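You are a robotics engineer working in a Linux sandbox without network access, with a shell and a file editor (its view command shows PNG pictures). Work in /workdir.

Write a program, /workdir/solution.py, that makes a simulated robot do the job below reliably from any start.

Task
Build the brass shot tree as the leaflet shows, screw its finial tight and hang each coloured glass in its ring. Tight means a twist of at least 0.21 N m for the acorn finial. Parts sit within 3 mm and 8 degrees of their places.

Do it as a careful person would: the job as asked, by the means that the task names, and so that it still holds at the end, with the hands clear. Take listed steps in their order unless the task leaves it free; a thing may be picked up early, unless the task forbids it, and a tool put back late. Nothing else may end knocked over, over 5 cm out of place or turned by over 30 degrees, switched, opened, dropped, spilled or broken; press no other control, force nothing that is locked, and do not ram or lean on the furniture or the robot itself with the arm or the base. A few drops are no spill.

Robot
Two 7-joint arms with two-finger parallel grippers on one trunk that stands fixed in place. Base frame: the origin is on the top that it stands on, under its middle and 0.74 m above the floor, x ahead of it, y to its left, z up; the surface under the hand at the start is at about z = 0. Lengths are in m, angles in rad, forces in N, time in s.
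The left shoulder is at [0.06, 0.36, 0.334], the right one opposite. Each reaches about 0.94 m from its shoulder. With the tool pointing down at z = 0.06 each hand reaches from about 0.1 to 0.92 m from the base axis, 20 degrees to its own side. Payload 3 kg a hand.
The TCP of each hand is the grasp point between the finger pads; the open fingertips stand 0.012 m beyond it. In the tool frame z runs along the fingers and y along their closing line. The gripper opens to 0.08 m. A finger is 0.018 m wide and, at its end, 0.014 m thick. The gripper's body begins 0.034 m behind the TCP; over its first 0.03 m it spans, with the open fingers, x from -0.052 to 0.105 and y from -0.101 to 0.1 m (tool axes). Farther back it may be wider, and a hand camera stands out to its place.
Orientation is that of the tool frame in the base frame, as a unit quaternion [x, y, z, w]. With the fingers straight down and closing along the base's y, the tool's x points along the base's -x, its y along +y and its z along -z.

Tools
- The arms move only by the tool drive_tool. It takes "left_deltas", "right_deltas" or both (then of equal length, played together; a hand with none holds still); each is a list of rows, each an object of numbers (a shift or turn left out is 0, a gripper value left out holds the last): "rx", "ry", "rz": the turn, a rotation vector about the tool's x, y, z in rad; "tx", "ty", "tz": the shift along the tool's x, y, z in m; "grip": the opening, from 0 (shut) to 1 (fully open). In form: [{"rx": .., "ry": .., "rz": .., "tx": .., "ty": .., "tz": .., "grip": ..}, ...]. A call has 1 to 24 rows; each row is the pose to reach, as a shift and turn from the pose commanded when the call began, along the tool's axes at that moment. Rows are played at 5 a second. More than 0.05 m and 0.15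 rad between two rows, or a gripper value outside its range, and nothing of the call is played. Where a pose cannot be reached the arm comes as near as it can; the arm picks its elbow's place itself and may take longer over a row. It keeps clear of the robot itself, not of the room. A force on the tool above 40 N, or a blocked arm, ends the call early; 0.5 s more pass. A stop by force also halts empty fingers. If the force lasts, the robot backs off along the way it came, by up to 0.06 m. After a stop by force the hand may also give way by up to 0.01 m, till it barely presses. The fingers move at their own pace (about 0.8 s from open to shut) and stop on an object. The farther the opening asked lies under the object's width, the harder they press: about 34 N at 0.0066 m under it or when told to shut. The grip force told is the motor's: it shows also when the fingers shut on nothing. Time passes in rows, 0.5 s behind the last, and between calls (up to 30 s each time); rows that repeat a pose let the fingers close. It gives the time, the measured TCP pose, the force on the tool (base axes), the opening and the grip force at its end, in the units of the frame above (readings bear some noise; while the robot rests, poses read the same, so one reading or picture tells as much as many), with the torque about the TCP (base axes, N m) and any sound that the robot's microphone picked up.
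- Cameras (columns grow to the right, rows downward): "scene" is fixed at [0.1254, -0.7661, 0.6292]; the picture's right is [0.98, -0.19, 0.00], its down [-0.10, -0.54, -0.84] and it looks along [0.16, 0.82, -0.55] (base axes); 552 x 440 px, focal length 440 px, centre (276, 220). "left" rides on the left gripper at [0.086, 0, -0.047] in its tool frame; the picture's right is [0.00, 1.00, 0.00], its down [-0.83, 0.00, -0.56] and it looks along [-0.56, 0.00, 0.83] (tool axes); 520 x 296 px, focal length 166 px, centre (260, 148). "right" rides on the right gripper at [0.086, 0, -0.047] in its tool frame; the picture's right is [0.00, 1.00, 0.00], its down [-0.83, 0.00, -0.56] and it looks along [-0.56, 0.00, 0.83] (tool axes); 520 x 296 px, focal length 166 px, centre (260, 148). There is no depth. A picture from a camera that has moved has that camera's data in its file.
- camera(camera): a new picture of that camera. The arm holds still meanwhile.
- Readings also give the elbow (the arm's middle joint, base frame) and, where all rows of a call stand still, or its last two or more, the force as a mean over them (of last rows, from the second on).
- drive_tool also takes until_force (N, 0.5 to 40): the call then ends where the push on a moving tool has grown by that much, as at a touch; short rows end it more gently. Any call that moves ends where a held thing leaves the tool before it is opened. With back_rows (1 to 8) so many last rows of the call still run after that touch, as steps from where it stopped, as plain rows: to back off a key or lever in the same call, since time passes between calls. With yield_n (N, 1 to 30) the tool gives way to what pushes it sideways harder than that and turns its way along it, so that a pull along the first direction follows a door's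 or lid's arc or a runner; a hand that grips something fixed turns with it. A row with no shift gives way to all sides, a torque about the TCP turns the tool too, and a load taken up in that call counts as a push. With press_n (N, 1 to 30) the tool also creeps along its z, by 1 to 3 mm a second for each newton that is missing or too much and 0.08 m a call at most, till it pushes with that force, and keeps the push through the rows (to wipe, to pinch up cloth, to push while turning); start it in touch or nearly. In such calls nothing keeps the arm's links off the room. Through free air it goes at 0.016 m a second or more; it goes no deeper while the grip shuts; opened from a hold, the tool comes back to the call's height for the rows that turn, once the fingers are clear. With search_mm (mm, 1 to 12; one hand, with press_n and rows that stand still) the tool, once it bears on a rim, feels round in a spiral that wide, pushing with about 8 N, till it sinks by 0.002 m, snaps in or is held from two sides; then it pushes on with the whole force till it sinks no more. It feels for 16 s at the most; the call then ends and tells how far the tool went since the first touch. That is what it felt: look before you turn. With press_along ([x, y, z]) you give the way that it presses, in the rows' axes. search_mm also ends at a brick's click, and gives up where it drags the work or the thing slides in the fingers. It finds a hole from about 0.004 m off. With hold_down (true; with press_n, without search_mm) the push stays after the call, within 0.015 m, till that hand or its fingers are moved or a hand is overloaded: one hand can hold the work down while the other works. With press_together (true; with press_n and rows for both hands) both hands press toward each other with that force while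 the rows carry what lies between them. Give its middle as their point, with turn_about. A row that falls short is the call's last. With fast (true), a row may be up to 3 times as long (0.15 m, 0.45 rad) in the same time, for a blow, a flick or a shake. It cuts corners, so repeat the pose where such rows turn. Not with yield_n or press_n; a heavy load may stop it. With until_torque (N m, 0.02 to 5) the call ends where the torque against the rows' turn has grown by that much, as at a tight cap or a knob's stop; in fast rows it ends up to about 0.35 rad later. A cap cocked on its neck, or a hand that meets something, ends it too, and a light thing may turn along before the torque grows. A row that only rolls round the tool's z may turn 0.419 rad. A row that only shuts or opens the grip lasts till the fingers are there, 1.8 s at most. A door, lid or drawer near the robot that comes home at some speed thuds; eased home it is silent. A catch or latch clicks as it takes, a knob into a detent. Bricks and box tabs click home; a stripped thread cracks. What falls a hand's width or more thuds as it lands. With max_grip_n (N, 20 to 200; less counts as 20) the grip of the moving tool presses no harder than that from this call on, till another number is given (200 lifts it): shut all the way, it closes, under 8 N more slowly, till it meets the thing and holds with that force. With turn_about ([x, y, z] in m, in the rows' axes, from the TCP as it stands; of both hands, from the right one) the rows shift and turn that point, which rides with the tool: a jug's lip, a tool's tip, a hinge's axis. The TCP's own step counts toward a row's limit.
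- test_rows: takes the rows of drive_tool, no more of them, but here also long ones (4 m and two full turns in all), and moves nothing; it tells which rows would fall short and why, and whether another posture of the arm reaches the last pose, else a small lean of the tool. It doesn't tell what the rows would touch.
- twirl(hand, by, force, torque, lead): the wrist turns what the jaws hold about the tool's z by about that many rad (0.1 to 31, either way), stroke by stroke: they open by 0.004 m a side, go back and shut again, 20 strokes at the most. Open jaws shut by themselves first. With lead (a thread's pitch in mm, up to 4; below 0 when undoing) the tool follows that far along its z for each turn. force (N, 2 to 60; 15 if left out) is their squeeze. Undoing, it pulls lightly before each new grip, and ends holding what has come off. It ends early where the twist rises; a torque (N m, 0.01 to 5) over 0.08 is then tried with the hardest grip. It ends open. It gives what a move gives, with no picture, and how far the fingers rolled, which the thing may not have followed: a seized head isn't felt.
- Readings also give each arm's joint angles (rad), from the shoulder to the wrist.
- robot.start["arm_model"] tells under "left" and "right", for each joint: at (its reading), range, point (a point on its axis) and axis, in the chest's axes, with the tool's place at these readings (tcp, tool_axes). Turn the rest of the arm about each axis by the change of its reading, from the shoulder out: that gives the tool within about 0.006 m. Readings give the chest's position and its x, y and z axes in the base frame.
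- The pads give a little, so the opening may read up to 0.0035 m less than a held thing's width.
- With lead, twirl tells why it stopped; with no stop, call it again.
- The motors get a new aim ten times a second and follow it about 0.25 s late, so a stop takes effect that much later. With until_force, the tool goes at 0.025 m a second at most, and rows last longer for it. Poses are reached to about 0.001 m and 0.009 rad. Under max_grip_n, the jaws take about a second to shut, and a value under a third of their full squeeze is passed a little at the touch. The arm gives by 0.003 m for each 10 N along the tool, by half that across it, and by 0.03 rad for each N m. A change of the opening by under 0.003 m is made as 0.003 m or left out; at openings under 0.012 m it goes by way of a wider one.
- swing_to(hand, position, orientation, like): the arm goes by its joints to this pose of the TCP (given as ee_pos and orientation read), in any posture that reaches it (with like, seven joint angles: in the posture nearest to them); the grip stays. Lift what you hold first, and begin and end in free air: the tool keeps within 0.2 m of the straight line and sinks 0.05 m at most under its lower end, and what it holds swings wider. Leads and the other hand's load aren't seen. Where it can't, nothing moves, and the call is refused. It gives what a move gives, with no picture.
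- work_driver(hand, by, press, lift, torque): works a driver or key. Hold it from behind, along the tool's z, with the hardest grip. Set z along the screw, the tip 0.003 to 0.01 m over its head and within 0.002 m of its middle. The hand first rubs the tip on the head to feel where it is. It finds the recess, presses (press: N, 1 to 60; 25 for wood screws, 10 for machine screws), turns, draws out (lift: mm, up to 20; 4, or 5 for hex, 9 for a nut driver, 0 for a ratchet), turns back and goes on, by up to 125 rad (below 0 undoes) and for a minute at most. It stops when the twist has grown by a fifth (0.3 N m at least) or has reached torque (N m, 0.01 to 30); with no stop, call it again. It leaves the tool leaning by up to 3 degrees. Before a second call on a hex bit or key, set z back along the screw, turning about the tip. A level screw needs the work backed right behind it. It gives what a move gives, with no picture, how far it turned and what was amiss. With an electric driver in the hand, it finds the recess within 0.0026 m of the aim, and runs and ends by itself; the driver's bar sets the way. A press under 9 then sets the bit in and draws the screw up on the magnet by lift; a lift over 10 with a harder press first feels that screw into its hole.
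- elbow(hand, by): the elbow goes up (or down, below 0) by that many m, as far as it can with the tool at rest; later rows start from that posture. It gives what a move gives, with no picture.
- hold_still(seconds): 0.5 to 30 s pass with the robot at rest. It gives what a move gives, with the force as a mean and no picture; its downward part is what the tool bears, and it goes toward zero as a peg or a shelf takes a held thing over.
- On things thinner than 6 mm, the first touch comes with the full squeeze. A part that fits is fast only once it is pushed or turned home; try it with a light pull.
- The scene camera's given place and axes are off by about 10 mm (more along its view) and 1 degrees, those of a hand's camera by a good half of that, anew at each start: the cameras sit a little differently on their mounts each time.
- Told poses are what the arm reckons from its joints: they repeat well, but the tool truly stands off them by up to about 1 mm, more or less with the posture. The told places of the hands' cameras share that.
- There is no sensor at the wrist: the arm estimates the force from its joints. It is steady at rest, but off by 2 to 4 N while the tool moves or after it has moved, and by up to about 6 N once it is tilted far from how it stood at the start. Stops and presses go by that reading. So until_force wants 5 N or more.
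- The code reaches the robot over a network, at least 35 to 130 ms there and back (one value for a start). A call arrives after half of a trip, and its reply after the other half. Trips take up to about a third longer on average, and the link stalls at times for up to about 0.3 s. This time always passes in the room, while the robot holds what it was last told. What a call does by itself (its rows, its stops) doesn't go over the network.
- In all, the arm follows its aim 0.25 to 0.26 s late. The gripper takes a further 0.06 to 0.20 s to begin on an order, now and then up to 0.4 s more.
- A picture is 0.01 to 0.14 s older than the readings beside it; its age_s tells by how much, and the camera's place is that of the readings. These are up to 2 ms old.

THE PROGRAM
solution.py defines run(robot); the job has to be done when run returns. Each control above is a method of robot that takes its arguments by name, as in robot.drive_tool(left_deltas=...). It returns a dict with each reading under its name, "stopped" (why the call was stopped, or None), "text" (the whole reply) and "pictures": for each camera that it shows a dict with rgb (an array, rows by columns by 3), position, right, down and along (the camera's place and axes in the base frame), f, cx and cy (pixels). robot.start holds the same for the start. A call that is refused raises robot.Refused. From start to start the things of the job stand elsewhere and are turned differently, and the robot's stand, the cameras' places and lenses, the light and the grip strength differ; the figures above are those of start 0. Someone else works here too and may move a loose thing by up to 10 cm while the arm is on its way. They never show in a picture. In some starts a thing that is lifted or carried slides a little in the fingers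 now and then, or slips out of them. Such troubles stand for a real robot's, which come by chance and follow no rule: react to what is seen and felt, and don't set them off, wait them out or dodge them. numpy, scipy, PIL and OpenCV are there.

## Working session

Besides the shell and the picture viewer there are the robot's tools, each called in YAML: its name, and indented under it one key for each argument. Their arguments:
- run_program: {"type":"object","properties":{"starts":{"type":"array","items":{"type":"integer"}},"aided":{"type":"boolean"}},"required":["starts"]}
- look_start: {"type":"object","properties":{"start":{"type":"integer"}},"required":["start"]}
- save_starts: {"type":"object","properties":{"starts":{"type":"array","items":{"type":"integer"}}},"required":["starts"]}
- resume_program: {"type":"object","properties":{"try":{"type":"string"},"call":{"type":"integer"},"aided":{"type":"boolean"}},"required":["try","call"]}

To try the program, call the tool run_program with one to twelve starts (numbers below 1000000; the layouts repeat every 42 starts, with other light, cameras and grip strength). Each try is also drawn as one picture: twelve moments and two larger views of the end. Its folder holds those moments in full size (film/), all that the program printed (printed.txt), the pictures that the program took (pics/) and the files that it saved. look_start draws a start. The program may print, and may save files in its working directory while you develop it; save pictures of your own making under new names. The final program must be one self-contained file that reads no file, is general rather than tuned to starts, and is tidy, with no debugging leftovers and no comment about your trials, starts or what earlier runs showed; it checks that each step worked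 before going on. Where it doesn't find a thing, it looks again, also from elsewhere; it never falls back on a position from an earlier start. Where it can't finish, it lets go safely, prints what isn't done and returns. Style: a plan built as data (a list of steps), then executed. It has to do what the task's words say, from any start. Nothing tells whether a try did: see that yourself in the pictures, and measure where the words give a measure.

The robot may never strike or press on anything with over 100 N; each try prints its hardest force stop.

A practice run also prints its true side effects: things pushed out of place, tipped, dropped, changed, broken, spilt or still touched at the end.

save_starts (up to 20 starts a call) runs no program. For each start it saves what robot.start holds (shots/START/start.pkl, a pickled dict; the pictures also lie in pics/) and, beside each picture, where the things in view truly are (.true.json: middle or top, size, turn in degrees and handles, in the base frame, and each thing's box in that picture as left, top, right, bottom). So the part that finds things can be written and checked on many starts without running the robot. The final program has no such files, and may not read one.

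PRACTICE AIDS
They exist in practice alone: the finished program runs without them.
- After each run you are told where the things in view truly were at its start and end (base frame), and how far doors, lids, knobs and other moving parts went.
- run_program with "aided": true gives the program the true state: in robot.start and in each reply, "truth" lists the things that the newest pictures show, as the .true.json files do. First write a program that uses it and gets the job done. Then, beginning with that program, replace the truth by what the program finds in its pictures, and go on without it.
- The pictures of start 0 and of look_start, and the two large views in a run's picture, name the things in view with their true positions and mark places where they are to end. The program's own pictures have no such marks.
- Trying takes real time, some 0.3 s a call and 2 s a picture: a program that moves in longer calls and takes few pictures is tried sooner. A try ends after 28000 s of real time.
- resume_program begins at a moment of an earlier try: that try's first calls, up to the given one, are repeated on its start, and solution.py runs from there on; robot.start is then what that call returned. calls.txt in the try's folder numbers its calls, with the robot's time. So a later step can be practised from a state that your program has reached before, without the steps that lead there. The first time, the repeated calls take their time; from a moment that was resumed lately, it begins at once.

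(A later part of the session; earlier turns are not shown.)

```bash
cd /workdir/dev && cat src/j_job.py
```

```text
# -------------------------------------------------------------------- the job

@dataclass(frozen=True)
class Step:
    action: str                    # the method of Job that does it
    kind: str = ''                 # the part
    on: str = 'stand'              # what carries it, and the part's place in the frame of that
    x: float = 0.
    z: float = 0.
    degrees: float = 0.

    def __str__(self):
        return f'{self.action} the {self.kind or "parts"}'

    def place(self, things):
        base = next(thing for thing in things if thing.kind == self.on)
        point = base.pose.carry(np.array([self.x, 0., self.z]))
        return standing(point, base.yaw + rad(self.degrees), point[2])


PLAN = [
    Step('find'),
    Step('lay_out'),
    Step('thread', 'long arm', z=0.058),
    Step('thread', 'sleeve', z=0.076),
    Step('thread', 'medium arm', z=0.122, degrees=60),
    Step('thread', 'sleeve', z=0.140),
    Step('thread', 'short arm', z=0.186, degrees=120),
    Step('set_on', 'finial', on='short arm', z=0.0255),
    Step('tighten', 'finial', z=0.204),
    *(Step('hang', colour, on=arm, x=side * REACH[arm], z=PLATE - GLASS_STEP)
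      for colour, arm in zip(COLOURS, REACH) for side in (1, -1)),
    Step('inspect'),
]
MOUNTS = [step for step in PLAN if step.action in ('thread', 'set_on', 'hang')]
TRIES = 7
TWISTS = rad([0, 4, -4, 8, -8, 13, -13])        # tried in turn where a hub doesn't take the hexagon
PROBES = np.array([(0, 0), (1, 0), (-1, 0), (0, 1), (0, -1), (1.7, 0), (-1.7, 0)])    # where a part misses its mouth
SLACK = {'hub': 0.0015, 'sleeve': 0.002, 'finial': 0.0015, 'glass': 0.003}            # the unit of these
TORQUE, PITCH = 0.3, 1.25         # N m for the finial, with a margin; mm a turn


class Job:
    def __init__(self, robot):
        self.bench = Bench(robot)
        self.eyes = Eyes(self.bench)
        self.parts = {}            # the thing that each step has used
        self.attempt = 0

    def carry_out(self, step):
        for self.attempt in range(TRIES):
            try:
                self.recover()
                return getattr(self, step.action)(step)
            except Trouble as trouble:
                print(f'{step}: {trouble}')
        raise Trouble(f'could not {step}')

    def recover(self):
        for hand in self.bench.hands:
            hand.rise()
        for thing in self.bench.things:
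            if thing.lost:
                self.eyes.search(thing)

    def let_go(self):
        """Puts down what is held and takes the hands clear."""
        for hand in self.bench.hands:
            for move in [self.put_aside] * 2 + [self.bench.park] * 2:
                try:
                    if hand.thing or move == self.bench.park:
                        move(hand)
                except Trouble as trouble:
                    print(f'letting go: {trouble}')

    # making room

    def find(self, step):
        self.eyes.survey(stray=float(self.attempt > 0))

    def stages(self, stand):
        """Yields each step still to be done, with the tree as it will then be."""
        tree = [stand] + [thing for thing in self.bench.besides(self.bench.stand) if thing.placed]
        for step in MOUNTS:
            if step not in self.parts or not self.parts[step].placed:
                yield step, tree
                tree = tree + [Thing(step.kind, step.place(tree))]

    def spares(self):
        """The loose things, in the order in which they are used: the nearest to the post first."""
        loose = [thing for thing in self.bench.things if thing.loose and all(hand.thing is not thing for hand in self.bench.hands)]
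        return sorted(loose, key=lambda thing: apart(thing.middle, self.bench.stand.pose.p))

    def in_the_way(self, stand):
        """The loose things that the growing tree would touch or shut in."""
        spares, found = self.spares(), []
        for count, (step, tree) in enumerate(self.stages(stand)):
            thing = next(thing for thing in spares if thing.kind == step.kind)
            spares.remove(thing)
            coming = [part for part in tree if not part.placed]
            if count and coming and apart(thing.middle, stand.pose.p) < 0.25 + REACH.get(thing.kind, 0.15 * (not thing.upright)):
                distance = cKDTree(np.concatenate([part.balls() for part in coming])[:, :3]).query(thing.balls()[:, :3])[0]
                way = self.bench.best(grasps(thing, rough=True), tree)
                if distance.min() < 0.016 or not way or way.cost > 22:
                    found.append(thing)
        return found

    def lay_out(self, step):
        """Chooses along which corners of the post's hexagon the long arm is to lie."""
        bench = self.bench

        def effort(stand):
            total = 30 * len(self.in_the_way(stand))
            for mount, tree in self.stages(stand):
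                thing = Thing(mount.kind, mount.place(tree))
                if bench.space([]).load_room(thing.pose.p[None], thing.pose.R[None], thing.skin)[0] < 0.008:
                    total += 1000
                if thing.shape in ('hub', 'glass'):
                    usual = sorted({way.note: way for way in grasps(thing) if not way.out}.values(), key=lambda way: way.cost)
                    ways = ((grasp, bench.way_on(mount, thing, tree, hand, grip_on(thing, grasp.goal)))
                            for grasp in usual[:12] for hand in bench.hands)
                    total += min((grasp.cost + way.cost for grasp, way in islice((pair for pair in ways if pair[1]), 2)), default=500)
            return total

        bench.stand.pose = min((replace(bench.stand, pose=pose) for pose in spun(bench.stand.pose, rad([0, 60, 120]))), key=effort).pose

    def set_aside(self, thing, depth=0):
        rest = thing.pose
        self.put_aside(self.take(thing, lambda hand, grip: self.bench.way_aside(thing, rest, hand, grip), depth + 1))

    def put_aside(self, hand):
        thing = hand.thing
        way = self.bench.way_aside(thing, hand.rest, hand, hand.grip)
        if not way:
            raise Trouble(f'there is no room to put the {thing.kind} down')
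        self.bench.enter(way)
        view = self.eyes.look(hand)
        self.eyes.check_grip(view)
        self.eyes.check_neighbours(view, way.note.p)
        goal = way.note @ hand.grip.inverse()
        hand.move(goal.shifted(0.025 * UP))
        hand.feel(goal, step=0.002)
        hand.release()
        thing.pose = way.note
        hand.move(goal.shifted(0.07 * UP), step=0.025)
        thing.lost = not self.eyes.confirm(thing, [self.eyes.look(hand)])
        self.recover()

    # taking a part

    def take(self, thing, put, depth=0):
        """Picks a thing up so that put() has a way on; first moves it or its neighbours if need be."""
        bench = self.bench
        for _ in range(3):
            way = bench.choose(thing, put, rough=depth > 0)
            if way:
                self.grasp(thing, way)
                return way.hand
            blockers = bench.blockers(thing, put, rough=depth > 0)
            if depth == 0 and not 0 < len(blockers) < 3:
                blockers = [thing]
            if depth > 2 or not blockers:
                break
            for other in blockers:
                self.set_aside(other, depth)
        raise Trouble(f'there is no way to take the {thing.kind}')

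    def grasp(self, thing, way):
        hand, eyes = way.hand, self.eyes
        hold = thing.pose.inverse() @ way.goal

        def aim(view):
            if not eyes.confirm(thing, [view]):
                thing.lost = True
                raise Trouble(f'the {thing.kind} is not where it was')
            return thing.pose @ hold

        *corners, over, entry = way.corners()
        self.bench.enter(way)
        hand.jaws(way.gap)
        hand.trail = [entry]
        hand.move(over)
        view = eyes.look(hand)
        goal = aim(view)
        eyes.check_neighbours(view, thing.middle)
        if any(other.lost for other in self.bench.things):
            raise Trouble('a neighbour has been moved')
        for corner in corners[::-1]:
            hand.trail.append(hand.pose)
            if hand.feel(goal.shifted(corner.p - way.goal.p), step=0.005) > 0.004:
                thing.lost = True
                raise Trouble(f'the hand met something on its way to the {thing.kind}')
        hand.settle(aim(eyes.look(hand)))
        grip = grip_on(thing, hand.pose)
        hand.jaws(0.)
        width = np.ptp(span(thing, grip))
        if not (0.016 if askew(grip) else width - 0.006) < hand.gap < width + 0.003:
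            hand.jaws(way.gap)
            thing.lost = True
            raise Trouble(f'the fingers did not close on the {thing.kind}')
        hand.thing, hand.grip, hand.first_grip, hand.rest = thing, grip, grip, thing.pose
        if not way.out:
            hand.move(hand.pose.shifted(0.02 * UP), step=0.011)
        hand.rise()

    # putting it on the tree

    def fetch(self, step):
        """A hand with a step's part in it."""
        bench = self.bench
        for hand in bench.hands:
            if hand.thing is self.parts.get(step, hand):
                return hand
            if hand.thing:
                self.put_aside(hand)
        for thing in self.in_the_way(bench.stand):
            self.set_aside(thing)
        thing = self.parts[step] = next(thing for thing in self.spares() if thing.kind == step.kind)
        return self.take(thing, lambda hand, grip: bench.way_on(step, thing, bench.besides(thing), hand, grip))

    def bring(self, step, hand):
        """Swings a held part over its place; plans again where it has slid in the fingers."""
        bench, thing = self.bench, hand.thing
        for _ in range(3):
            planned = hand.grip
            way = bench.way_on(step, thing, bench.besides(thing), hand, planned)
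            if not way:
                break
            bench.enter(way)
            view = self.eyes.look(hand)
            self.eyes.sight(step, view)
            if not self.eyes.check_grip(view):
                break
            slide = planned.inverse() @ hand.grip
            if np.linalg.norm(slide.p) < 0.004 and np.linalg.norm(rotvec(slide.R)) < rad(5):
                return way
        self.put_aside(hand)
        raise Trouble(f'the {thing.kind} sat badly in the fingers')

    def line_up(self, step, hand, pose, twist, probe):
        """Brings a held part in line with its place as that is seen, a little above its mouth."""
        offset = hand.pose.R[:, 1] * probe[1] + np.cross(hand.pose.R[:, 1], UP) * probe[0]
        for _ in range(4):
            hand.move(pose @ hand.grip.inverse())
            view = self.eyes.look(hand)
            place = self.eyes.sight(step, view)
            self.eyes.check_grip(view)
            yaw = bearing(pose.R[:, 0])
            if step.kind in REACH:
                yaw += wrap(bearing(place.R[:, 0]) + twist - yaw, np.pi)
            pose = standing(place.p + offset, yaw, pose.p[2])
            error = pose.inverse() @ hand.thing.pose
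            if apart(error.p, UP) < 0.003 and np.linalg.norm(rotvec(error.R)) < rad(4):
                break
        hand.settle(pose @ hand.grip.inverse())
        return pose

    def insert(self, step, hand, end, mouth, enough):
        """Lowers a held part toward a pose till it is deep enough; where it catches, it tries a little off."""
        thing, pose, twists, probes = hand.thing, end.at_height(mouth + 0.012), list(TWISTS), list(PROBES)
        while twists and probes:
            pose = self.line_up(step, hand, pose, twists[0], probes[0] * SLACK[thing.shape])
            hand.feel(pose.at_height(mouth + 0.003) @ hand.grip.inverse())
            hand.feel(pose.at_height(end.p[2]) @ hand.grip.inverse(), step=0.0025)
            if thing.pose.p[2] < max(enough, end.p[2] + 0.0015):
                return
            print(f'{step}: it stopped at a height of {thing.pose.p[2]:.4f}')
            (twists if step.kind in REACH and thing.pose.p[2] < HEX_TOP + 0.002 else probes).pop(0)
            hand.move(hand.pose.shifted((pose.p[2] - thing.pose.p[2]) * UP), step=0.01)
        raise Trouble(f'the {thing.kind} does not go on')

    def mount(self, step, mouth, enough, push=0.):
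        """Puts a step's part in its place, unless it is there."""
        if step in self.parts and self.parts[step].placed:
            return
        hand = self.fetch(step)
        thing, way = hand.thing, self.bring(step, hand)
        try:
            self.insert(step, hand, way.note.shifted(-push * UP), mouth, enough)
            hand.release()
        finally:
            if not hand.thing:
                place = step.place(self.bench.things)
                thing.pose = place if step.kind in REACH else Pose(place.p)
                thing.placed = thing.lost = True
        hand.move(hand.pose.shifted(0.045 * UP), step=0.015)
        if not self.eyes.confirm(thing, [self.eyes.look(hand)], ON_TREE):
            raise Trouble(f'the {thing.kind} is not seen in its place')

    def thread(self, step):
        self.mount(step, STUD_TOP, HEX_TOP - 0.006)

    def set_on(self, step):
        self.mount(step, STUD_TOP - 0.003, STUD_TOP - 0.0025, push=0.002)

    def hang(self, step):
        height = step.place(self.bench.things).p[2]
        self.mount(step, height + GLASS_STEP, height + 0.004)

    def tighten(self, step):
        bench = self.bench
        cap = next(mount for mount in MOUNTS if mount.kind == step.kind)
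        self.set_on(cap)
        finial = self.parts[cap]
        top = at_height(bench.stand.pose.p, finial.pose.p[2] + 0.015)
        way = bench.best([Way(Pose(top, tool_axes(yaw)), gap=0.046) for yaw in YAWS], [])
        if not way:
            raise Trouble('no hand reaches the finial')
        hand = way.hand
        bench.enter(way)
        hand.jaws(way.gap)
        hand.move(way.goal.shifted(0.03 * UP))
        if not self.eyes.confirm(finial, [self.eyes.look(hand)], ON_TREE):
            finial.lost = True
            raise Trouble('the finial is not on the post')
        goal = Pose(at_height(finial.pose.p, max(top[2], step.z + 0.015)), way.goal.R)
        hand.feel(goal)
        hand.settle(goal)
        try:
            for _ in range(5):
                if 'torque' in (hand.call('twirl', hand=hand.name, by=31., force=15., torque=TORQUE, lead=PITCH)['stopped'] or ''):
                    break
                if hand.pose.p[2] < step.z + 0.0135:
                    hand.move(hand.pose.at_height(step.z + 0.016))
            check = hand.call('twirl', hand=hand.name, by=3., force=30., torque=TORQUE)
        finally:
            hand.jaws(way.gap)
        hand.move(hand.pose.shifted(0.025 * UP))
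        finial.pose = step.place(bench.things)
        if not self.eyes.confirm(finial, [self.eyes.look(hand)], ON_TREE) or finial.pose.p[2] > step.z + 0.003:
            raise Trouble('the finial is not down')
        if 'torque' not in (check['stopped'] or ''):
            raise Trouble('the finial is not tight')

    def inspect(self, step):
        """Looks the tree over; a glass that isn't in its ring is hung again."""
        for mount in MOUNTS:
            getattr(self, mount.action)(mount)
        views = self.eyes.look_round(self.bench.stand.pose.p, 4)
        for thing in self.parts.values():
            thing.lost = thing.shape == 'glass' and not self.eyes.confirm(thing, views, ON_TREE)
        if any(thing.lost for thing in self.parts.values()):
            raise Trouble('a glass is not seen in its ring')


def run(robot):
    job, steps = Job(robot), list(PLAN)
    try:
        while steps:
            job.carry_out(steps[0])
            steps.pop(0)
    except Trouble as trouble:
        print(f'Stopped: {trouble}. Not done: {", ".join(map(str, steps))}.')
    finally:
        job.let_go()
    if not steps:
        print('The tree is built, its finial is tight and the six glasses hang in their rings.')
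```

```bash
cd /workdir/dev && cat src/f1_edges.py src/f2_view.py src/f3_fit.py
```

```text
# ------------------------------------------------------ the edges of the things

BORES = {'hub': 0.0059, 'sleeve': 0.0066}


def cylinder(radius, low, high, bore=0.):
    return [(bore, low), (radius, low), (radius, high), (bore, high)]


def lathes(kind):
    """The round pieces of a thing: each a closed section (radius, height) and its place along x."""
    if kind == 'stand':
        return [(cylinder(DISC_RADIUS, 0., DISC_TOP - 5e-4), 0.), (cylinder(0.0132, COLLAR_TOP - 0.003, COLLAR_TOP), 0.),
                (cylinder(STUD_RADIUS - 2e-4, STUD_FOOT, STUD_TOP - 2e-4), 0.)]
    thing = Thing(kind, None)
    bore = BORES.get(thing.shape, 0.)
    pieces = [([(bore, thing.profile[0, 1]), *thing.profile, (bore, thing.height)], 0.)]
    if kind == 'finial':
        pieces += [(cylinder(0.0038, 0., 1e-4), 0.)]
    if kind in REACH:
        pieces += [(cylinder(RING_OUT, 0., PLATE, RING_IN), side * REACH[kind]) for side in (1, -1)]
    return pieces


def straight_edges(kind):
    """Each as its two ends and the normals of the two faces that meet in it."""
    if kind in REACH:
        return [([end * 0.016, side * BAR_HALF, z], [end * (REACH[kind] - RING_OUT - 0.002), side * BAR_HALF, z],
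                 [0., side, 0.], [0., 0., np.sign(z - PLATE / 2)])
                for end, side, z in product((1, -1), (1, -1), (0., PLATE))]
    edges = []
    for angle in rad(np.arange(0, 360, 60)) if kind == 'stand' else ():
        corner, face = HEX_CORNER * heading(angle), heading(angle + rad(30))
        edges += [(corner + 0.07 * UP, corner + HEX_TOP * UP, face, heading(angle - rad(30))),
                  (corner + HEX_TOP * UP, HEX_CORNER * heading(angle + rad(60)) + HEX_TOP * UP, face, face + UP / 2)]
    return edges


@lru_cache(None)
def edge_table(kind, step):
    """Points on edges (place, direction, two normals, sharpness) and on round flanks."""
    edges, flanks = [], []
    for section, x in lathes(kind):
        section = np.array(section)
        along = np.roll(section, -1, 0) - section
        normals = unit(along[:, ::-1] * [1, -1])
        for (radius, z), before, after, length in zip(section, np.roll(normals, 1, 0), normals, along):
            if radius > 0.002 and before[0] * after[1] - before[1] * after[0] > 0:
                n = int(np.clip(2 * np.pi * radius / step, 12, 72))
                edges += [[*(radius * out + [x, 0., z]), *np.cross(UP, out), *(before[0] * out + before[1] * UP),
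                           *(after[0] * out + after[1] * UP), before @ after < 0.8]
                          for out in heading(np.arange(n) * 2 * np.pi / n)]
            if after[0] > 0.2 and length[1] > 0.0015 + 0.003 * (x != 0):
                n = int(np.linalg.norm(length) / step) + 1
                flanks += [[x, *((radius, z) + length * (k + 0.5) / n), *after, side]
                           for k in range(n) for side in (1, -1)]
    for a, b, first, second in straight_edges(kind):
        n = int(np.clip(np.linalg.norm(np.subtract(b, a)) / step, 4, 20))
        edges += [[*point, *unit(np.subtract(b, a)), *first, *second, True]
                  for point in np.linspace(a, b, 2 * n + 1)[1::2]]
    return np.array(edges, np.float32), np.array(flanks, np.float32)


def outline(kind, eyes, step):
    """For each eye, in the thing's frame: edge points, their directions and which of them face it."""
    edges, flanks = edge_table(kind, step)
    eyes = eyes.astype(np.float32)
    first, second = (eyes @ n.T > (n * edges[:, :3]).sum(1) for n in (edges[:, 6:9], edges[:, 9:12]))
    shown = np.where(edges[:, 12] > 0, first | second, first ^ second)
    x, radius, z, out, up, side = flanks.T
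    to_x, to_y = eyes[:, :1] - x, eyes[:, 1:2]
    cosine = (radius - up / out * (eyes[:, 2:] - z)) / (np.hypot(to_x, to_y) + 1e-9)
    angle = np.arctan2(to_y, to_x) + side * np.arccos(cosine.clip(-1, 1))
    c, s = np.cos(angle), np.sin(angle)
    every = (len(eyes), len(edges), 3)
    return (np.concatenate([np.broadcast_to(edges[:, :3], every),
                            np.stack([x + radius * c, radius * s, z + 0 * c], -1)], 1),
            np.concatenate([np.broadcast_to(edges[:, 3:6], every), np.stack([-up * c, -up * s, out + 0 * c], -1)], 1),
            np.concatenate([shown, np.abs(cosine) < 0.97], 1))


def hidden_by(thing, points, eye, margin):
    """Which points the thing, grown by a margin, hides from an eye."""
    points, eye = thing.pose.local(points), thing.pose.local(eye)
    ray = eye - points
    levels = np.r_[thing.profile[:, 1] - 2e-4, thing.profile[:, 1] + 2e-4, thing.height - 7e-4, 7e-4, 5e-4, PLATE - 5e-4]
    nearest = -(points[:, :2] * ray[:, :2]).sum(1) / ((ray[:, :2] ** 2).sum(1) + 1e-12)
    share = np.column_stack([nearest, (levels - points[:, 2:]) / (ray[:, 2:] + 1e-12)])
    share = share.clip(0.001 / np.linalg.norm(ray, axis=1, keepdims=True), 1)
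    x, y, z = np.moveaxis(points[:, None] + share[..., None] * ray[:, None], -1, 0)
    hit = (np.hypot(x, y) < thing.radius_at(z) + margin) & (abs(z - thing.height / 2) < thing.height / 2 + margin)
    if thing.kind in REACH:
        reach = REACH[thing.kind]
        ring = abs(np.hypot(abs(x) - reach, y) - (RING_OUT + RING_IN) / 2) < (RING_OUT - RING_IN) / 2 + margin
        bar = (abs(x) < reach - RING_IN - 0.001) & (abs(y) < BAR_HALF + margin)
        hit |= (ring | bar) & (abs(z - PLATE / 2) < PLATE / 2 + margin)
    return hit.any(1)


def hidden_by_balls(balls, points, eye):
    ray, centre = points - eye, balls[:, :3] - eye
    length = np.linalg.norm(ray, axis=1, keepdims=True)
    along = ray / length @ centre.T
    return (((centre ** 2).sum(1) - along ** 2 < balls[:, 3] ** 2) & (along > 0) & (along < length)).any(1)


# ------------------------------------------------------------------- pictures

FINGER = [[(x, y, z) for x in (-0.009, 0.009) for y, z in section] for section in (
    [(0.0003, 0.0105), (0.0135, 0.0105), (0.016, -0.012), (0.0003, -0.012)],
    [(0.004, -0.008), (0.015, 0.), (0.04, -0.04), (0.015, -0.04)])]


class View:
    """A picture from a hand's camera."""

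    def __init__(self, hand, picture, bodies):
        self.hand, self.tool, self.gap, self.bodies = hand, hand.pose, hand.gap, bodies
        axes = np.column_stack([picture['right'], picture['down'], picture['along']])
        self.told = Pose(np.array(picture['position']), turn(rotvec(axes)))
        self.f, self.centre = picture['f'], np.array([picture['cx'], picture['cy']]) - 0.5
        self.rgb = np.asarray(picture['rgb'], np.float32)
        self.settle(np.zeros(6))

    def settle(self, error):
        """Works out where the camera stood, and which pixels the fingers leave open."""
        self.error, self.camera = error, self.told @ self.hand.mount @ nudge(error * POSTURE)
        mask = np.zeros(self.rgb.shape[:2], np.uint8)
        mask[1:-1, 1:-1] = 1
        for piece, side in product(FINGER, (1, -1)):
            corners = self.project(self.tool.carry((np.array(piece) + [0., self.gap / 2, 0.]) * [1, side, 1]))
            cv2.fillConvexPoly(mask, cv2.convexHull(np.rint(corners).astype(np.int32)), 0)
        self.open = cv2.erode(mask, np.ones((3, 3))) > 0

    def pixels(self, local):
        return self.centre + self.f * local[..., :2] / np.maximum(local[..., 2:], 1e-3)

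    def project(self, points):
        return self.pixels(self.camera.local(points))

    def lookup(self, image, pixels):
        """An image's values at pixels, and which of these lie in the picture and beside the fingers."""
        height, width = image.shape[:2]
        index = (pixels[..., 1] + 0.5).clip(0, height - 1).astype(int) * width \
            + (pixels[..., 0] + 0.5).clip(0, width - 1).astype(int)
        return image.reshape(height * width, *image.shape[2:])[index], self.open.ravel()[index]

    @cached_property
    def tint(self):
        """Lightness, redness and yellowness against the table, as logarithms."""
        ratio = np.log((cv2.GaussianBlur(self.rgb, (0, 0), 0.7) + 8) / (self.hand.table_colour + 8))
        return (ratio @ np.array([[1 / 3, 1, 0], [1 / 3, -1, 1], [1 / 3, 0, -1]])).astype(np.float32)

    @cached_property
    def slopes(self):
        """How lightness and colour change along the columns and the rows."""
        mixed = self.rgb / self.hand.table_colour @ np.array([[1 / 3, 2, 0], [1 / 3, -2, 2], [1 / 3, 0, -2]])
        mixed = cv2.GaussianBlur(mixed.astype(np.float32), (0, 0), 0.6)
        return [cv2.Scharr(mixed, -1, *order, scale=1 / 32) for order in ((1, 0), (0, 1))]

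    @cached_property
    def lines(self):
        """The direction across the edge at each pixel, as a doubled angle."""
        x, y = self.slopes
        xx, xy, yy = (x * x).sum(2), (x * y).sum(2), (y * y).sum(2)
        return cv2.GaussianBlur(np.dstack([xx - yy, 2 * xy]) / (xx + yy + 0.045 ** 2)[..., None], (0, 0), 1.5)

    def across(self, points, directions):
        """Unit normals, in the picture, of edges given in the camera's frame."""
        run = directions[..., :2] * points[..., 2:] - points[..., :2] * directions[..., 2:]
        return run[..., ::-1] * [1, -1] / (np.linalg.norm(run, axis=-1, keepdims=True) + 1e-12)

    def agreement(self, kind, p, R):
        """For many poses of a thing: the summed agreement of its edges with the picture, and their number."""
        camera = self.camera
        p, R = camera.local(p).astype(np.float32), (R.transpose(0, 2, 1) @ camera.R).astype(np.float32)
        points, directions, shown = outline(kind, -(R @ p[..., None])[..., 0], 0.006)
        points, directions = points @ R + p[:, None], directions @ R
        x, y = np.moveaxis(self.across(points, directions), -1, 0)
        line, seen = self.lookup(self.lines, self.pixels(points))
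        shown = shown & seen
        return (shown * (line[..., 0] * (x * x - y * y) + line[..., 1] * 2 * x * y)).sum(1), shown.sum(1)

    def edges(self, thing, others, step=0.003):
        """A thing's edge points that are in sight, in its own frame, with their pixels and normals."""
        camera = self.camera
        points, directions, shown = (a[0] for a in outline(thing.kind, thing.pose.local(camera.p)[None], step))
        world = thing.pose.carry(points)
        shown = shown & self.lookup(self.open, self.project(world))[1] & ~hidden_by(thing, world, camera.p, -4e-4)
        shown &= ~hidden_by_balls(self.bodies, world, camera.p)
        for other in others:
            shown &= ~hidden_by(other, world, camera.p, 0.001)
        local = camera.local(world[shown])
        return points[shown], self.pixels(local), self.across(local, directions[shown] @ thing.pose.R.T @ camera.R)

    def nearest_edges(self, pixels, normals, reach):
        """How far along each normal the picture has an edge, and how clear that is."""
        offsets = np.arange(-reach - 0.5, reach + 0.6, 0.5)
        if not len(pixels):
            return np.zeros(0), np.zeros(0)
        line = (pixels[:, None] + offsets[:, None] * normals[:, None]).astype(np.float32)
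        x, y = (cv2.remap(slope, line, None, cv2.INTER_CUBIC) for slope in self.slopes)
        nx, ny = normals.T[..., None, None]
        strength, skew = np.linalg.norm(x * nx + y * ny, axis=2), np.linalg.norm(y * nx - x * ny, axis=2)
        before, here, after = strength[:, :-2], strength[:, 1:-1], strength[:, 2:]
        clarity = (here ** 2 - 2 * skew[:, 1:-1] ** 2) / (here ** 2 + 0.05 ** 2) * (here >= before) * (here > after)
        best = np.arange(len(pixels)), (clarity * here ** 0.3 * np.exp(-(offsets[1:-1] / reach) ** 2)).argmax(1)
        shift = 0.25 * (before - after)[best] / np.minimum((before + after - 2 * here)[best], -1e-9)
        return offsets[1:-1][best[1]] + shift.clip(-0.25, 0.25), clarity[best].clip(0, None)


# -------------------------------------------------------------------- fitting

ON_TABLE = np.array([0.01, 0.01, 0., 0., 0., 0.15])      # spreads: shifts along three axes, turns about them
MOUNT = np.array([0.005, 0.005, 0.01, 0.012, 0.012, 0.012])
POSTURE = np.array([5e-4, 5e-4, 5e-4, 7e-4, 7e-4, 7e-4])


def nudge(x):
    return Pose(x[:3], turn(x[3:]))


def evidence(view, thing, others, reach):
    """A thing's edge points, what a shift of each does in pixels, how far off each lies, and its weight."""
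    points, pixels, normals = view.edges(thing, others)
    offsets, clarity = view.nearest_edges(pixels, normals, reach)
    points, camera = thing.pose.carry(points), view.camera
    scale = view.f / camera.local(points)[:, 2:]
    pulls = scale * np.column_stack([normals, -((pixels - view.centre) * normals).sum(1) / view.f]) @ camera.R.T
    return points, pulls, offsets, 3 * clarity * (clarity > 0.3) * np.minimum(1, 0.0012 * scale[:, 0])


def leverage(frame, points, pulls):
    return np.hstack([pulls @ frame.R, np.cross(points - frame.p, pulls) @ frame.R])


def best_step(J, offsets, weights, x, reach):
    """A least-squares step, in units of the spreads, that gives little weight to stray edges."""
    step = np.zeros(len(x))
    for scale in reach * np.array([1., 0.5, 0.35, 0.35]):
        weighted = J.T * weights / (1 + ((offsets - J @ step) / scale) ** 2)
        step = np.linalg.solve(weighted @ J + np.eye(len(x)), weighted @ offsets - x)
    return step


def fit(thing, views, others, spread=ON_TABLE, frame=None, reaches=(3, 2, 1.5, 1.5), swelling=0.):
    """The thing where its edges lie best on the pictures'.

    It moves along a frame's axes; with swelling, its outline may look so much too wide or narrow."""
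    frame = frame or Pose(thing.pose.p)
    rest, x = frame.inverse() @ thing.pose, np.zeros(6)
    for reach in reaches:
        points, pulls, offsets, weights = map(np.concatenate, zip(*(evidence(v, thing, others, reach) for v in views)))
        outward = np.sign((pulls * (points - thing.middle)).sum(1)) * np.linalg.norm(pulls, axis=1)
        J = np.column_stack([leverage(frame, points, pulls) * spread, outward * swelling])
        x += best_step(J, offsets, weights, np.r_[x, 0.], reach)[:6]
        thing = replace(thing, pose=frame @ nudge(x * spread) @ rest)
    return thing


def support(thing, views, others):
    """The share of a thing's edges in sight that the pictures show, and the number of these."""
    found = [view.nearest_edges(*view.edges(thing, others)[1:], 1.5) for view in views]
    offsets, clarity = map(np.concatenate, zip(*found))
    return (np.minimum(clarity / 0.5, 1) / (1 + (offsets / 1.1) ** 4)).sum() / (len(offsets) + 3), len(offsets)


def calibrate(stand, views, reaches, below=np.inf):
    """Fits the stand's place, the cameras' mounts and each picture's own small error together."""
    hands = list(dict.fromkeys(view.hand for view in views))
    for reach in reaches:
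        x = np.concatenate([np.zeros(6), *(np.r_[h.mount.p, rotvec(h.mount.R)] / MOUNT for h in hands),
                            *(view.error for view in views)])
        rows = []
        for k, view in enumerate(views):
            points, pulls, offsets, weights = evidence(view, stand, [], reach)
            J = np.zeros((len(points), len(x) // 6, 6))
            J[:, 0] = leverage(stand.pose, points, pulls) * ON_TABLE
            J[:, 1 + hands.index(view.hand)] = -leverage(view.camera, points, pulls) * MOUNT
            J[:, 1 + len(hands) + k] = -leverage(view.camera, points, pulls) * POSTURE
            rows.append((J.reshape(-1, len(x)), offsets, weights * (points[:, 2] < below)))
        x = (x + best_step(*map(np.concatenate, zip(*rows)), x, reach)).reshape(-1, 6)
        stand.pose = stand.pose @ nudge(x[0] * ON_TABLE)
        for hand, mount in zip(hands, x[1:]):
            hand.mount = nudge(mount * MOUNT)
        for view, error in zip(views, x[1 + len(hands):]):
            view.settle(error)


def table_colour(views):
    points = np.stack(np.meshgrid(np.arange(0.15, 0.5, 0.01), np.arange(-0.3, 0.45, 0.01), [0.]), -1).reshape(-1, 3)
    samples = (view.lookup(view.rgb, view.project(points)) for view in views)
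    return np.median(np.concatenate([colour[seen] for colour, seen in samples]), 0)
```

```bash
cd /workdir/dev && cat src/f4_find.py src/g_grasp.py src/h_bench.py
```

```text
# -------------------------------------------------------------------- finding

FIELD = np.array([[-0.08, -0.56], [0.66, 0.72]])     # the corners of the stretch of table that is searched
SIGNS = {                                            # by lightness, redness and yellowness against the table
    'stand': lambda light, red, yellow: (light < -0.3) & (yellow < -0.13) & (red > -0.25),
    'brass': lambda light, red, yellow: (yellow > 0.11) & (abs(red) < 0.17),
    'sleeve': lambda light, red, yellow: (light < -0.8) & (abs(red) < 0.16) & (abs(yellow + 0.05) < 0.22),
    'green glass': lambda light, red, yellow: (red < -0.15) & (yellow > 0.06),
    'orange glass': lambda light, red, yellow: (red > 0.24) & (yellow > 0.12),
    'blue glass': lambda light, red, yellow: (yellow < -0.36) & (red < -0.03),
    'paper': lambda light, red, yellow: (light > -0.5) & (red < -0.04) & (abs(yellow + 0.16) < 0.09)}


def raster(corners, step):
    x, y = (np.arange(low, high, step) for low, high in np.transpose(corners))
    return np.stack(np.meshgrid(x, y, [0.], indexing='ij'), -1)[:, :, 0]


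def colour_share(kind, views, points):
    """In what share of the pictures each point has a kind's colour."""
    sign, hits, looks = SIGNS.get(kind, SIGNS['brass']), 0, 0
    for view in views:
        tint, seen = view.lookup(view.tint, view.project(points))
        hits, looks = hits + (seen & sign(*np.moveaxis(tint, -1, 0))), looks + seen
    return hits / np.maximum(looks, min(len(views), 1 + len(views) // 5))


def peaks(image, places, radius, least, most):
    top = (image == ndimage.maximum_filter(image, 2 * radius + 1)) & (image > least)
    return places[top][np.argsort(-image[top])[:most]]


def find_stands(views, corners=FIELD):
    """Roughly, the likeliest first: dark discs with bare table round them, other than the robot's foot."""
    places = raster(corners, 0.006)
    share = colour_share('stand', views, places + DISC_TOP * UP)
    radius = np.hypot(*np.mgrid[-19:20, -19:20]) * 0.006
    inside, around = radius < 0.07, abs(radius - 0.1) < 0.015
    contrast = ndimage.correlate(share, inside / inside.sum() - around / around.sum()) * (apart(places, UP) > 0.12)
    return [Thing('stand', standing(place)) for place in peaks(contrast, places, 10, 0.25, 3)]


def best_pose(thing, views, p, R):
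    """The thing in that one of many poses which agrees best with the pictures."""
    sums, counts = np.sum([view.agreement(thing.kind, p, R) for view in views], 0)
    best = (sums / (counts + 0.3 * counts.max() + 1)).argmax()
    return replace(thing, pose=Pose(p[best], R[best]))


def best_of(thing, views, turns, reach, step):
    """The thing shifted on a raster and turned about the upright to suit the pictures."""
    shifts = raster([[-reach] * 2, [reach + step / 2] * 2], step).reshape(-1, 3)
    spins = turn(np.outer(turns, UP))
    p = (thing.middle + spins @ (thing.pose.p - thing.middle) + shifts[:, None]).reshape(-1, 3)
    return best_pose(thing, views, p, np.tile(spins @ thing.pose.R, (len(shifts), 1, 1)))


def best_slide(thing, view, turns):
    """The held thing slid between the pads and turned about the closing line to suit a picture."""
    tool = view.tool
    shifts = raster([[-0.006] * 2, [0.007] * 2], 0.0015).reshape(-1, 3) @ tool.R.T[[0, 2, 1]]
    spins = turn(np.outer(turns, tool.R[:, 1]))
    p = (tool.p + spins @ (thing.pose.p - tool.p) + shifts[:, None]).reshape(-1, 3)
    return best_pose(thing, [view], p, np.tile(spins @ thing.pose.R, (len(shifts), 1, 1)))


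def nearest_views(views, point, most):
    seeing = [view for view in views if view.lookup(view.open, view.project(point))[1]]
    return sorted(seeing, key=lambda view: np.linalg.norm(view.camera.p - point))[:most]


def in_sight(thing, view, others):
    """The share of a thing's edges, of those that face a camera, that nothing hides."""
    facing = outline(thing.kind, thing.pose.local(view.camera.p)[None], 0.003)[2].sum()
    return len(view.edges(thing, others)[0]) / facing


def likeness(thing, views, others):
    """How well edges and colour speak for a thing being where it is thought; None if it is out of sight."""
    edges, count = support(thing, views, others)
    levels = np.array([0.25, 0.5, 0.75]) * thing.height
    points = thing.pose.carry(np.concatenate([circle(0.7 * thing.radius_at(z), z) for z in levels]))
    colour = colour_share(thing.kind, views, points).mean()
    return edges * min(1., 0.35 + 1.3 * colour) if count >= 15 else None


def candidates(kind, views, others, corners=FIELD, fallen=False, most=8):
    """Places in a stretch of table where a kind of thing seems to be, the likeliest first."""
    thing, places, found = Thing(kind, None), raster(corners, 0.003), []
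    if fallen:
        heights = [thing.profile[:, 0].mean()]
    else:
        heights = np.array([0.15, 0.5, 0.85]) * thing.height
    stand = next((other for other in others if other.kind == 'stand'), None)
    if stand:
        places[..., 2] = DISC_TOP * (apart(places, stand.pose.p) < DISC_RADIUS)
    share = np.mean([colour_share(kind, views, places + z * UP) for z in heights], 0)
    for other in others:
        if other.pose.p[2] < 0.03:
            share[apart(places, other.middle) < (0.02 if other is stand else other.profile[:, 0].max() + 0.004)] = 0
    for place in peaks(ndimage.gaussian_filter(share, thing.profile[:, 0].max() / 0.006), places, 4, 0.17, most):
        near = nearest_views(views, place + 0.01 * UP, 6)
        if not near:
            continue
        thing.pose = (lying(thing, place, 0.) if fallen else standing(place)).shifted(place[2] * UP)
        if fallen:
            guess = best_of(thing, near, rad(np.arange(0, 360, 15)), 0.009, 0.003)
        elif kind in REACH:
            hub = best_of(Thing('hub', thing.pose), near, [0.], 0.012, 0.002)
            guess = best_of(Thing(kind, hub.pose), near, rad(np.arange(0, 180, 1.5)), 0., 1.)
        else:
            guess = best_of(thing, near, [0.], 0.012, 0.002)
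        guess = fit(guess, near, others)
        found.append((likeness(guess, near, others) or 0., guess))
    return sorted(found, key=lambda entry: -entry[0])


def find_leaflets(views):
    """Balls over the leaflets, which lean back from a sharp edge of paper on the table."""
    places = raster([[0.36, -1.], [0.78, 1.]], 0.005)
    paper = ndimage.uniform_filter(colour_share('paper', views, places), (3, 11))
    behind = ndimage.uniform_filter1d(paper, 16, 0, origin=-8)
    edge = np.minimum(np.roll(paper, -2, 0) - np.roll(paper, 2, 0), behind + 0.1)[2:-16]
    front, sharp = places[2 + edge.argmax(0), 0, 0], ndimage.binary_opening(edge.max(0) > 0.3, np.ones(8))
    if not sharp.any():
        return np.zeros((0, 4))
    y = places[0, :, 1]
    front = np.interp(y, y[sharp], ndimage.median_filter(front[sharp], 15))
    feet = np.column_stack([front, y, 0 * y])[ndimage.binary_closing(sharp, np.ones(20))][1::5]
    face = feet[:, None] + np.outer(np.linspace(0, 0.29, 12), [0.5, 0., 0.866]) + [0.017, 0., -0.01]
    return padded(face.reshape(-1, 3), 0.023)


def wooden(view):
    return (np.abs(view.tint) < [0.25, 0.06, 0.08]).all(2)


def bare_pixels(view):
    """Where a picture shows a stretch of bare table, or any wide and even surface."""
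    x, y = (cv2.GaussianBlur(slope, (0, 0), 0.8) for slope in view.slopes)
    slope = np.sqrt((x * x + y * y).sum(2))
    even = ndimage.binary_opening(slope < max(0.016, 2.4 * np.percentile(slope, 30)), np.ones((2, 2)))
    labels = ndimage.label(even)[0]
    size = np.bincount(labels.ravel(), 1 + 7 * wooden(view).ravel())
    return ndimage.binary_dilation(even & (size[labels] > 4000))


def find_clutter(views, things, fixed):
    """Balls over what else stands about, as high as the pictures leave it possible; and spots of open table."""
    places = raster(FIELD, 0.01)[:, :, None] + np.outer(np.arange(0.005, 0.16, 0.01), UP)
    foot = places[:, :, 0]
    free, looks = np.zeros((2, *places.shape[:3]))
    table, shown = np.zeros((2, *foot.shape[:2]))
    for view in views:
        pixels = view.project(places)
        bare, seen = view.lookup(bare_pixels(view), pixels)
        free, looks = free + (bare & seen), looks + seen
        table += (bare & seen)[..., 0] & view.lookup(wooden(view), pixels[:, :, 0])[0]
        shown += seen[..., 0] & ~hidden_by_balls(view.bodies, foot.reshape(-1, 3), view.camera.p).reshape(shown.shape)
    ours = cKDTree(np.concatenate([thing.balls()[:, :2] for thing in things])).query(foot[..., :2])[0] < 0.026
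    known = ours | (shown < 2)
    for *centre, radius in fixed[fixed[:, 2] < 0.1]:
        known |= apart(foot, centre) < radius + 0.025
    solid = np.logical_and.accumulate((free <= looks // 8)[..., 1:], 2) & ~known[..., None]
    solid[..., :7] |= solid[..., 3:4]
    solid = ndimage.binary_dilation(solid & solid[..., 2:3])
    spots = ndimage.binary_erosion(ours | (table >= 2), iterations=4)
    return padded(places[:, :, 1:][solid & ~ndimage.binary_erosion(solid)], 0.008), foot[::2, ::2][spots[::2, ::2]]


def hexagon_yaw(stand, views):
    """The bearing of a corner of the post, from the directions of the edges round its top."""
    patch = raster([[-0.009] * 2, [0.009] * 2], 0.0002)
    inside, total = apart(patch, UP) < 0.0085, 0
    for view in views:
        if apart(view.camera.p, stand.pose.p) < 0.01:
            pixels = view.project(patch + at_height(stand.pose.p, HEX_TOP)).astype(np.float32)
            image = cv2.GaussianBlur(np.log(cv2.remap(view.rgb, pixels, None, cv2.INTER_CUBIC).clip(0) + 10), (0, 0), 1.5)
            x, y = np.gradient(image @ np.array([1., 0., -0.5]))
            slope = x + 1j * y
            total += (inside * slope ** 6 / (abs(slope) ** 4 + 1e-12) / (abs(slope) ** 2 + 0.05 ** 2)).sum()
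    return np.angle(-total) / 6


# ---------------------------------------------------------- grasps and places

TILTS = rad([0, -12, 12, -24, 24, -36, 36, -48, -62])
YAWS = rad(np.arange(0, 360, 15))


def tip_depth(tilt):
    """How far the fingertips reach under the TCP."""
    return 0.012 * abs(np.cos(tilt)) + 0.009 * abs(np.sin(tilt))


def span(thing, grip):
    """From where to where a thing's round body reaches along the closing line."""
    radius, z = thing.profile.T
    centre, side = grip.p[1] + z * grip.R[1, 2], radius * np.hypot(*grip.R[1, :2])
    return np.array([(centre - side).min(), (centre + side).max()])


def opening(thing, grip):
    return min(0.08, 0.002 * np.round((np.ptp(span(thing, grip)) + 0.018) / 0.002))


def askew(grip):
    return abs(grip.R[1, 2]) > 0.2


def grip_on(thing, tool):
    """A thing's pose in the tool frame, once the fingers have brought it midway between them."""
    grip = tool.inverse() @ thing.pose
    if askew(grip):
        return grip.shifted([0., -span(thing, grip).mean(), 0.])
    axis = grip.R[:, 2]
    square = turn(np.cross(axis, unit(axis * [1, 0, 1])))
    pivot = grip.p - axis * (axis @ grip.p)
    return Pose(pivot * [1, 0, 1] + square @ (grip.p - pivot), square @ grip.R)


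def holds_upright(thing):
    """Yields tool poses on a standing thing, each with its cost and a name for the grip that it gives."""
    for tilt, yaw in product(TILTS, YAWS):
        if thing.kind in REACH:
            skew = abs(wrap(yaw, np.pi))
            astride = skew < rad(35)
            z = tip_depth(tilt) + (0.003 if astride else 0.0065)
            cost = 16 * tilt ** 2 + 2 * (not astride) + 3 * (skew < rad(20))
            yield Pose(thing.pose.p + z * UP, tool_axes(thing.yaw + yaw, tilt)), cost, (tilt, yaw)
        else:
            z = {'sleeve': 0.043, 'glass': 0.049, 'finial': 0.015}[thing.shape]
            yield Pose(thing.pose.p + z * UP, tool_axes(yaw, tilt)), 8 * tilt ** 2, tilt


def holds_lying(thing, rough):
    """The same on a lying thing; rough holds lie askew to its axis and only serve to move it."""
    axis, ground = thing.pose.R[:, 2], thing.balls()[:, 2].min().clip(0)
    waist = {'sleeve': 0.023, 'glass': 0.046, 'finial': 0.009}[thing.shape]
    for yaw in YAWS if rough else YAWS[::12]:
        skew = abs(wrap(yaw, np.pi))
        point = thing.pose.p + axis * np.interp(skew, rad([25, 60]), [waist, thing.height / 2])
        for tilt in TILTS[:5] if skew > 0.1 else rad(np.arange(-60, 30, 6)):
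            z = max(point[2], ground + tip_depth(tilt) + 0.002)
            cost = 2 * tilt ** 2 + 6 * abs(np.sin(2 * skew)) + 2 * skew
            yield Pose(at_height(point, z), tool_axes(bearing(axis) + yaw, tilt)), cost, (tilt, yaw)


def grasps(thing, rough=False):
    """Ways to take a thing: straight up, or first away to the side on which the hand leans."""
    ways = []
    for goal, cost, name in holds_upright(thing) if thing.upright else holds_lying(thing, rough):
        grip, lean = grip_on(thing, goal), -at_height(goal.R[:, 2], 0.)
        way = Way(goal, cost, opening(thing, grip), load=grip.carry(thing.skin), note=name)
        ways.append(way)
        if np.linalg.norm(lean) > 0.3:
            ways += [replace(way, cost=cost + 8, out=(z * UP, z * UP + 0.08 * unit(lean))) for z in (0.022, 0.006)]
    near_robot = thing.middle[0] < 0.22
    return ways + [replace(way, cost=way.cost + 2, drift=0.1) for way in ways if near_robot]


def way_down(thing, grip, pose, cost, skin):
    """The way that puts a held thing in a pose."""
    return Way(pose @ grip.inverse(), cost, opening(thing, grip), load=grip.carry(skin), note=pose)


def spun(pose, angles):
    """A pose turned about the upright through its origin."""
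    return [Pose(pose.p, turn(UP * angle) @ pose.R) for angle in angles]


# ------------------------------------------------------------------ the bench

class Bench:
    """The hands, what is known of the things about them, and the ways that follow from it."""

    def __init__(self, robot):
        readings = dict(robot.start)
        self.hands = [Hand(robot, name, readings) for name in HANDS]
        self.trunk = trunk_balls([hand.chain.shoulder for hand in self.hands])
        self.things, self.stand = [], None
        self.leaflets, self.clutter, self.wall = np.zeros((0, 4)), np.zeros((0, 4)), 0.8
        self.spots = np.zeros((0, 3))          # open table
        self.berths = {}
        for hand, side in zip(self.hands, (1, -1)):
            pose = Pose(hand.chain.shoulder + [0.2, 0.38 * side, 0.06], tool_axes(side * rad(40)))
            self.berths[hand] = reachable_ways([Way(pose)], hand, Space(self.trunk, self.wall))[0]

    def other(self, hand):
        return self.hands[hand is self.hands[0]]

    def besides(self, *things):
        """The other things whose places are known."""
        return [thing for thing in self.things if not thing.lost and thing not in things]

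    def space(self, things):
        return Space(np.concatenate([self.trunk, self.leaflets, self.clutter, *(t.balls() for t in things)]), self.wall)

    def swing(self, way):
        hand = way.hand
        hand.rise()
        space = self.space(self.besides(hand.thing))
        space.balls = np.concatenate([space.balls, self.other(hand).balls()])
        hand.travel(way.corners()[-1], way.posture, space)

    def park(self, hand):
        if np.linalg.norm(hand.pose.p - self.berths[hand].corners()[-1].p) > 0.02:
            self.swing(self.berths[hand])

    def enter(self, way):
        """Brings a hand to the entry of a way, with the other one aside."""
        self.park(self.other(way.hand))
        self.swing(way)

    def best(self, ways, things, hands=None):
        return next(best_ways(ways, self.hands if hands is None else hands, self.space(things)), None)

    def workable(self, thing, things, put, rough=False):
        """Yields ways to take a thing, among others, for whose grip put() has a way on; with the cost of both."""
        onward = {}
        for way in best_ways(grasps(thing, rough), self.hands, self.space(things)):
            key = (way.hand, way.note)
            if key not in onward:
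                onward[key] = put(way.hand, grip_on(thing, way.goal))
            if onward[key]:
                yield way, way.cost + onward[key].cost
            if len(onward) > (8 if any(onward.values()) else 40):
                return

    def choose(self, thing, put, rough):
        best, least = None, np.inf
        for way, cost in self.workable(thing, self.besides(thing), put, rough):
            if cost < least:
                best, least = way, cost
            if way.cost + 2 > least:
                break
        return best

    def blockers(self, thing, put, rough):
        """The fewest loose things that have to go before a thing can be taken."""
        spaces = {other: Space(other.balls(), np.inf) for other in self.besides(thing) if other.loose}
        ways = islice(self.workable(thing, self.besides(thing, *spaces), put, rough), 60)
        return min(([other for other, space in spaces.items() if not (clear_ways([way], space) and load_fits(way, space))]
                    for way, _ in ways), key=len, default=[])

    def way_on(self, step, thing, things, hand, grip):
        """The best way to bring a held thing to its place on the tree; its note is the thing's pose at the end."""
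        place, skin, space = step.place(things), thing.skin, self.space(things)
        if step.action == 'hang':
            lifts, skin = [0.], skin[skin[:, 2] > GLASS_STEP + 0.006]
        else:
            post = next(other for other in things if other.kind == 'stand')
            space.balls = space.balls[apart(space.balls, place.p) > 0.012]
            skin = skin[np.hypot(skin[:, 0], skin[:, 1]) > 0.02]
            lifts, tool = np.arange(0.001, max(HEX_TOP - 0.008 - place.p[2], 0.0025), 0.001), place @ grip.inverse()
            room = Space(post.balls(), np.inf).hand_room(tool.p + np.outer(lifts, UP), np.tile(tool.R, (len(lifts), 1, 1)), None)
            lifts = lifts[np.minimum.accumulate(room[::-1])[::-1] >= TIGHT][:41:20]
        poses = spun(place, (0., np.pi) if thing.kind in REACH else YAWS)
        ways = [way_down(thing, grip, pose.shifted(lift * UP), 5. * k, skin)
                for (k, lift), pose in product(enumerate(lifts), poses)]
        return next(best_ways(ways, [hand], space), None)

    def way_aside(self, thing, rest, hand, grip):
        """The best way to put a held thing down on open table: upright if it can be, else as it rested."""
        others = self.besides(thing)
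        space, spots = self.space(others), self.spots
        low = space.balls[space.balls[:, 2] < 0.15]
        room = np.min([cKDTree(low[low[:, 3] == size, :2]).query(spots[:, :2])[0] - size
                       for size in np.unique(low[:, 3])], 0)
        from_post = apart(spots, self.stand.pose.p)
        cost = (200 * (0.1 - room).clip(0) + 300 * (0.25 - from_post).clip(0) + 15 * from_post
                + 40 * abs(spots[:, 0] - 0.38) + 99 * (apart(spots, rest.p) < 0.03))
        for other in others:
            if not other.upright:
                cost += 200 * (0.14 - apart(spots, other.middle)).clip(0)
        attitudes = []
        if rest.R[2, 2] > 0.9 or (thing.shape != 'finial' and not askew(grip)):
            attitudes.append((Pose(np.zeros(3)), 0.))
        if rest.R[2, 2] < 0.9:
            attitudes.append((Pose(lying(thing, UP, 0.).p * UP, rest.R), 30.))
        options = [(pose, cost[k] + extra) for k in np.argsort(cost)[:90:3] for attitude, extra in attitudes
                   for pose in spun(attitude.shifted(spots[k] * [1, 1, 0]), YAWS[::2])]
        p, R = np.array([pose.p for pose, _ in options]), np.array([pose.R for pose, _ in options])
        on_table = cKDTree(spots[:, :2]).query((thing.skin @ R.transpose(0, 2, 1) + p[:, None])[..., :2])[0].max(1) < 0.045
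        options = [option for option, fits in zip(options, on_table & (space.load_room(p, R, thing.skin) > 0.012)) if fits]
        ways = [way_down(thing, grip, pose, cost, thing.skin) for pose, cost in options + [(rest, 150.)]]
        ways = [way for way in ways if way.goal.p[2] > tip_depth(np.arccos(way.goal.R[2, 2].clip(-1, 1))) - 0.002]
        return next(best_ways(ways, [hand], space), None)
```

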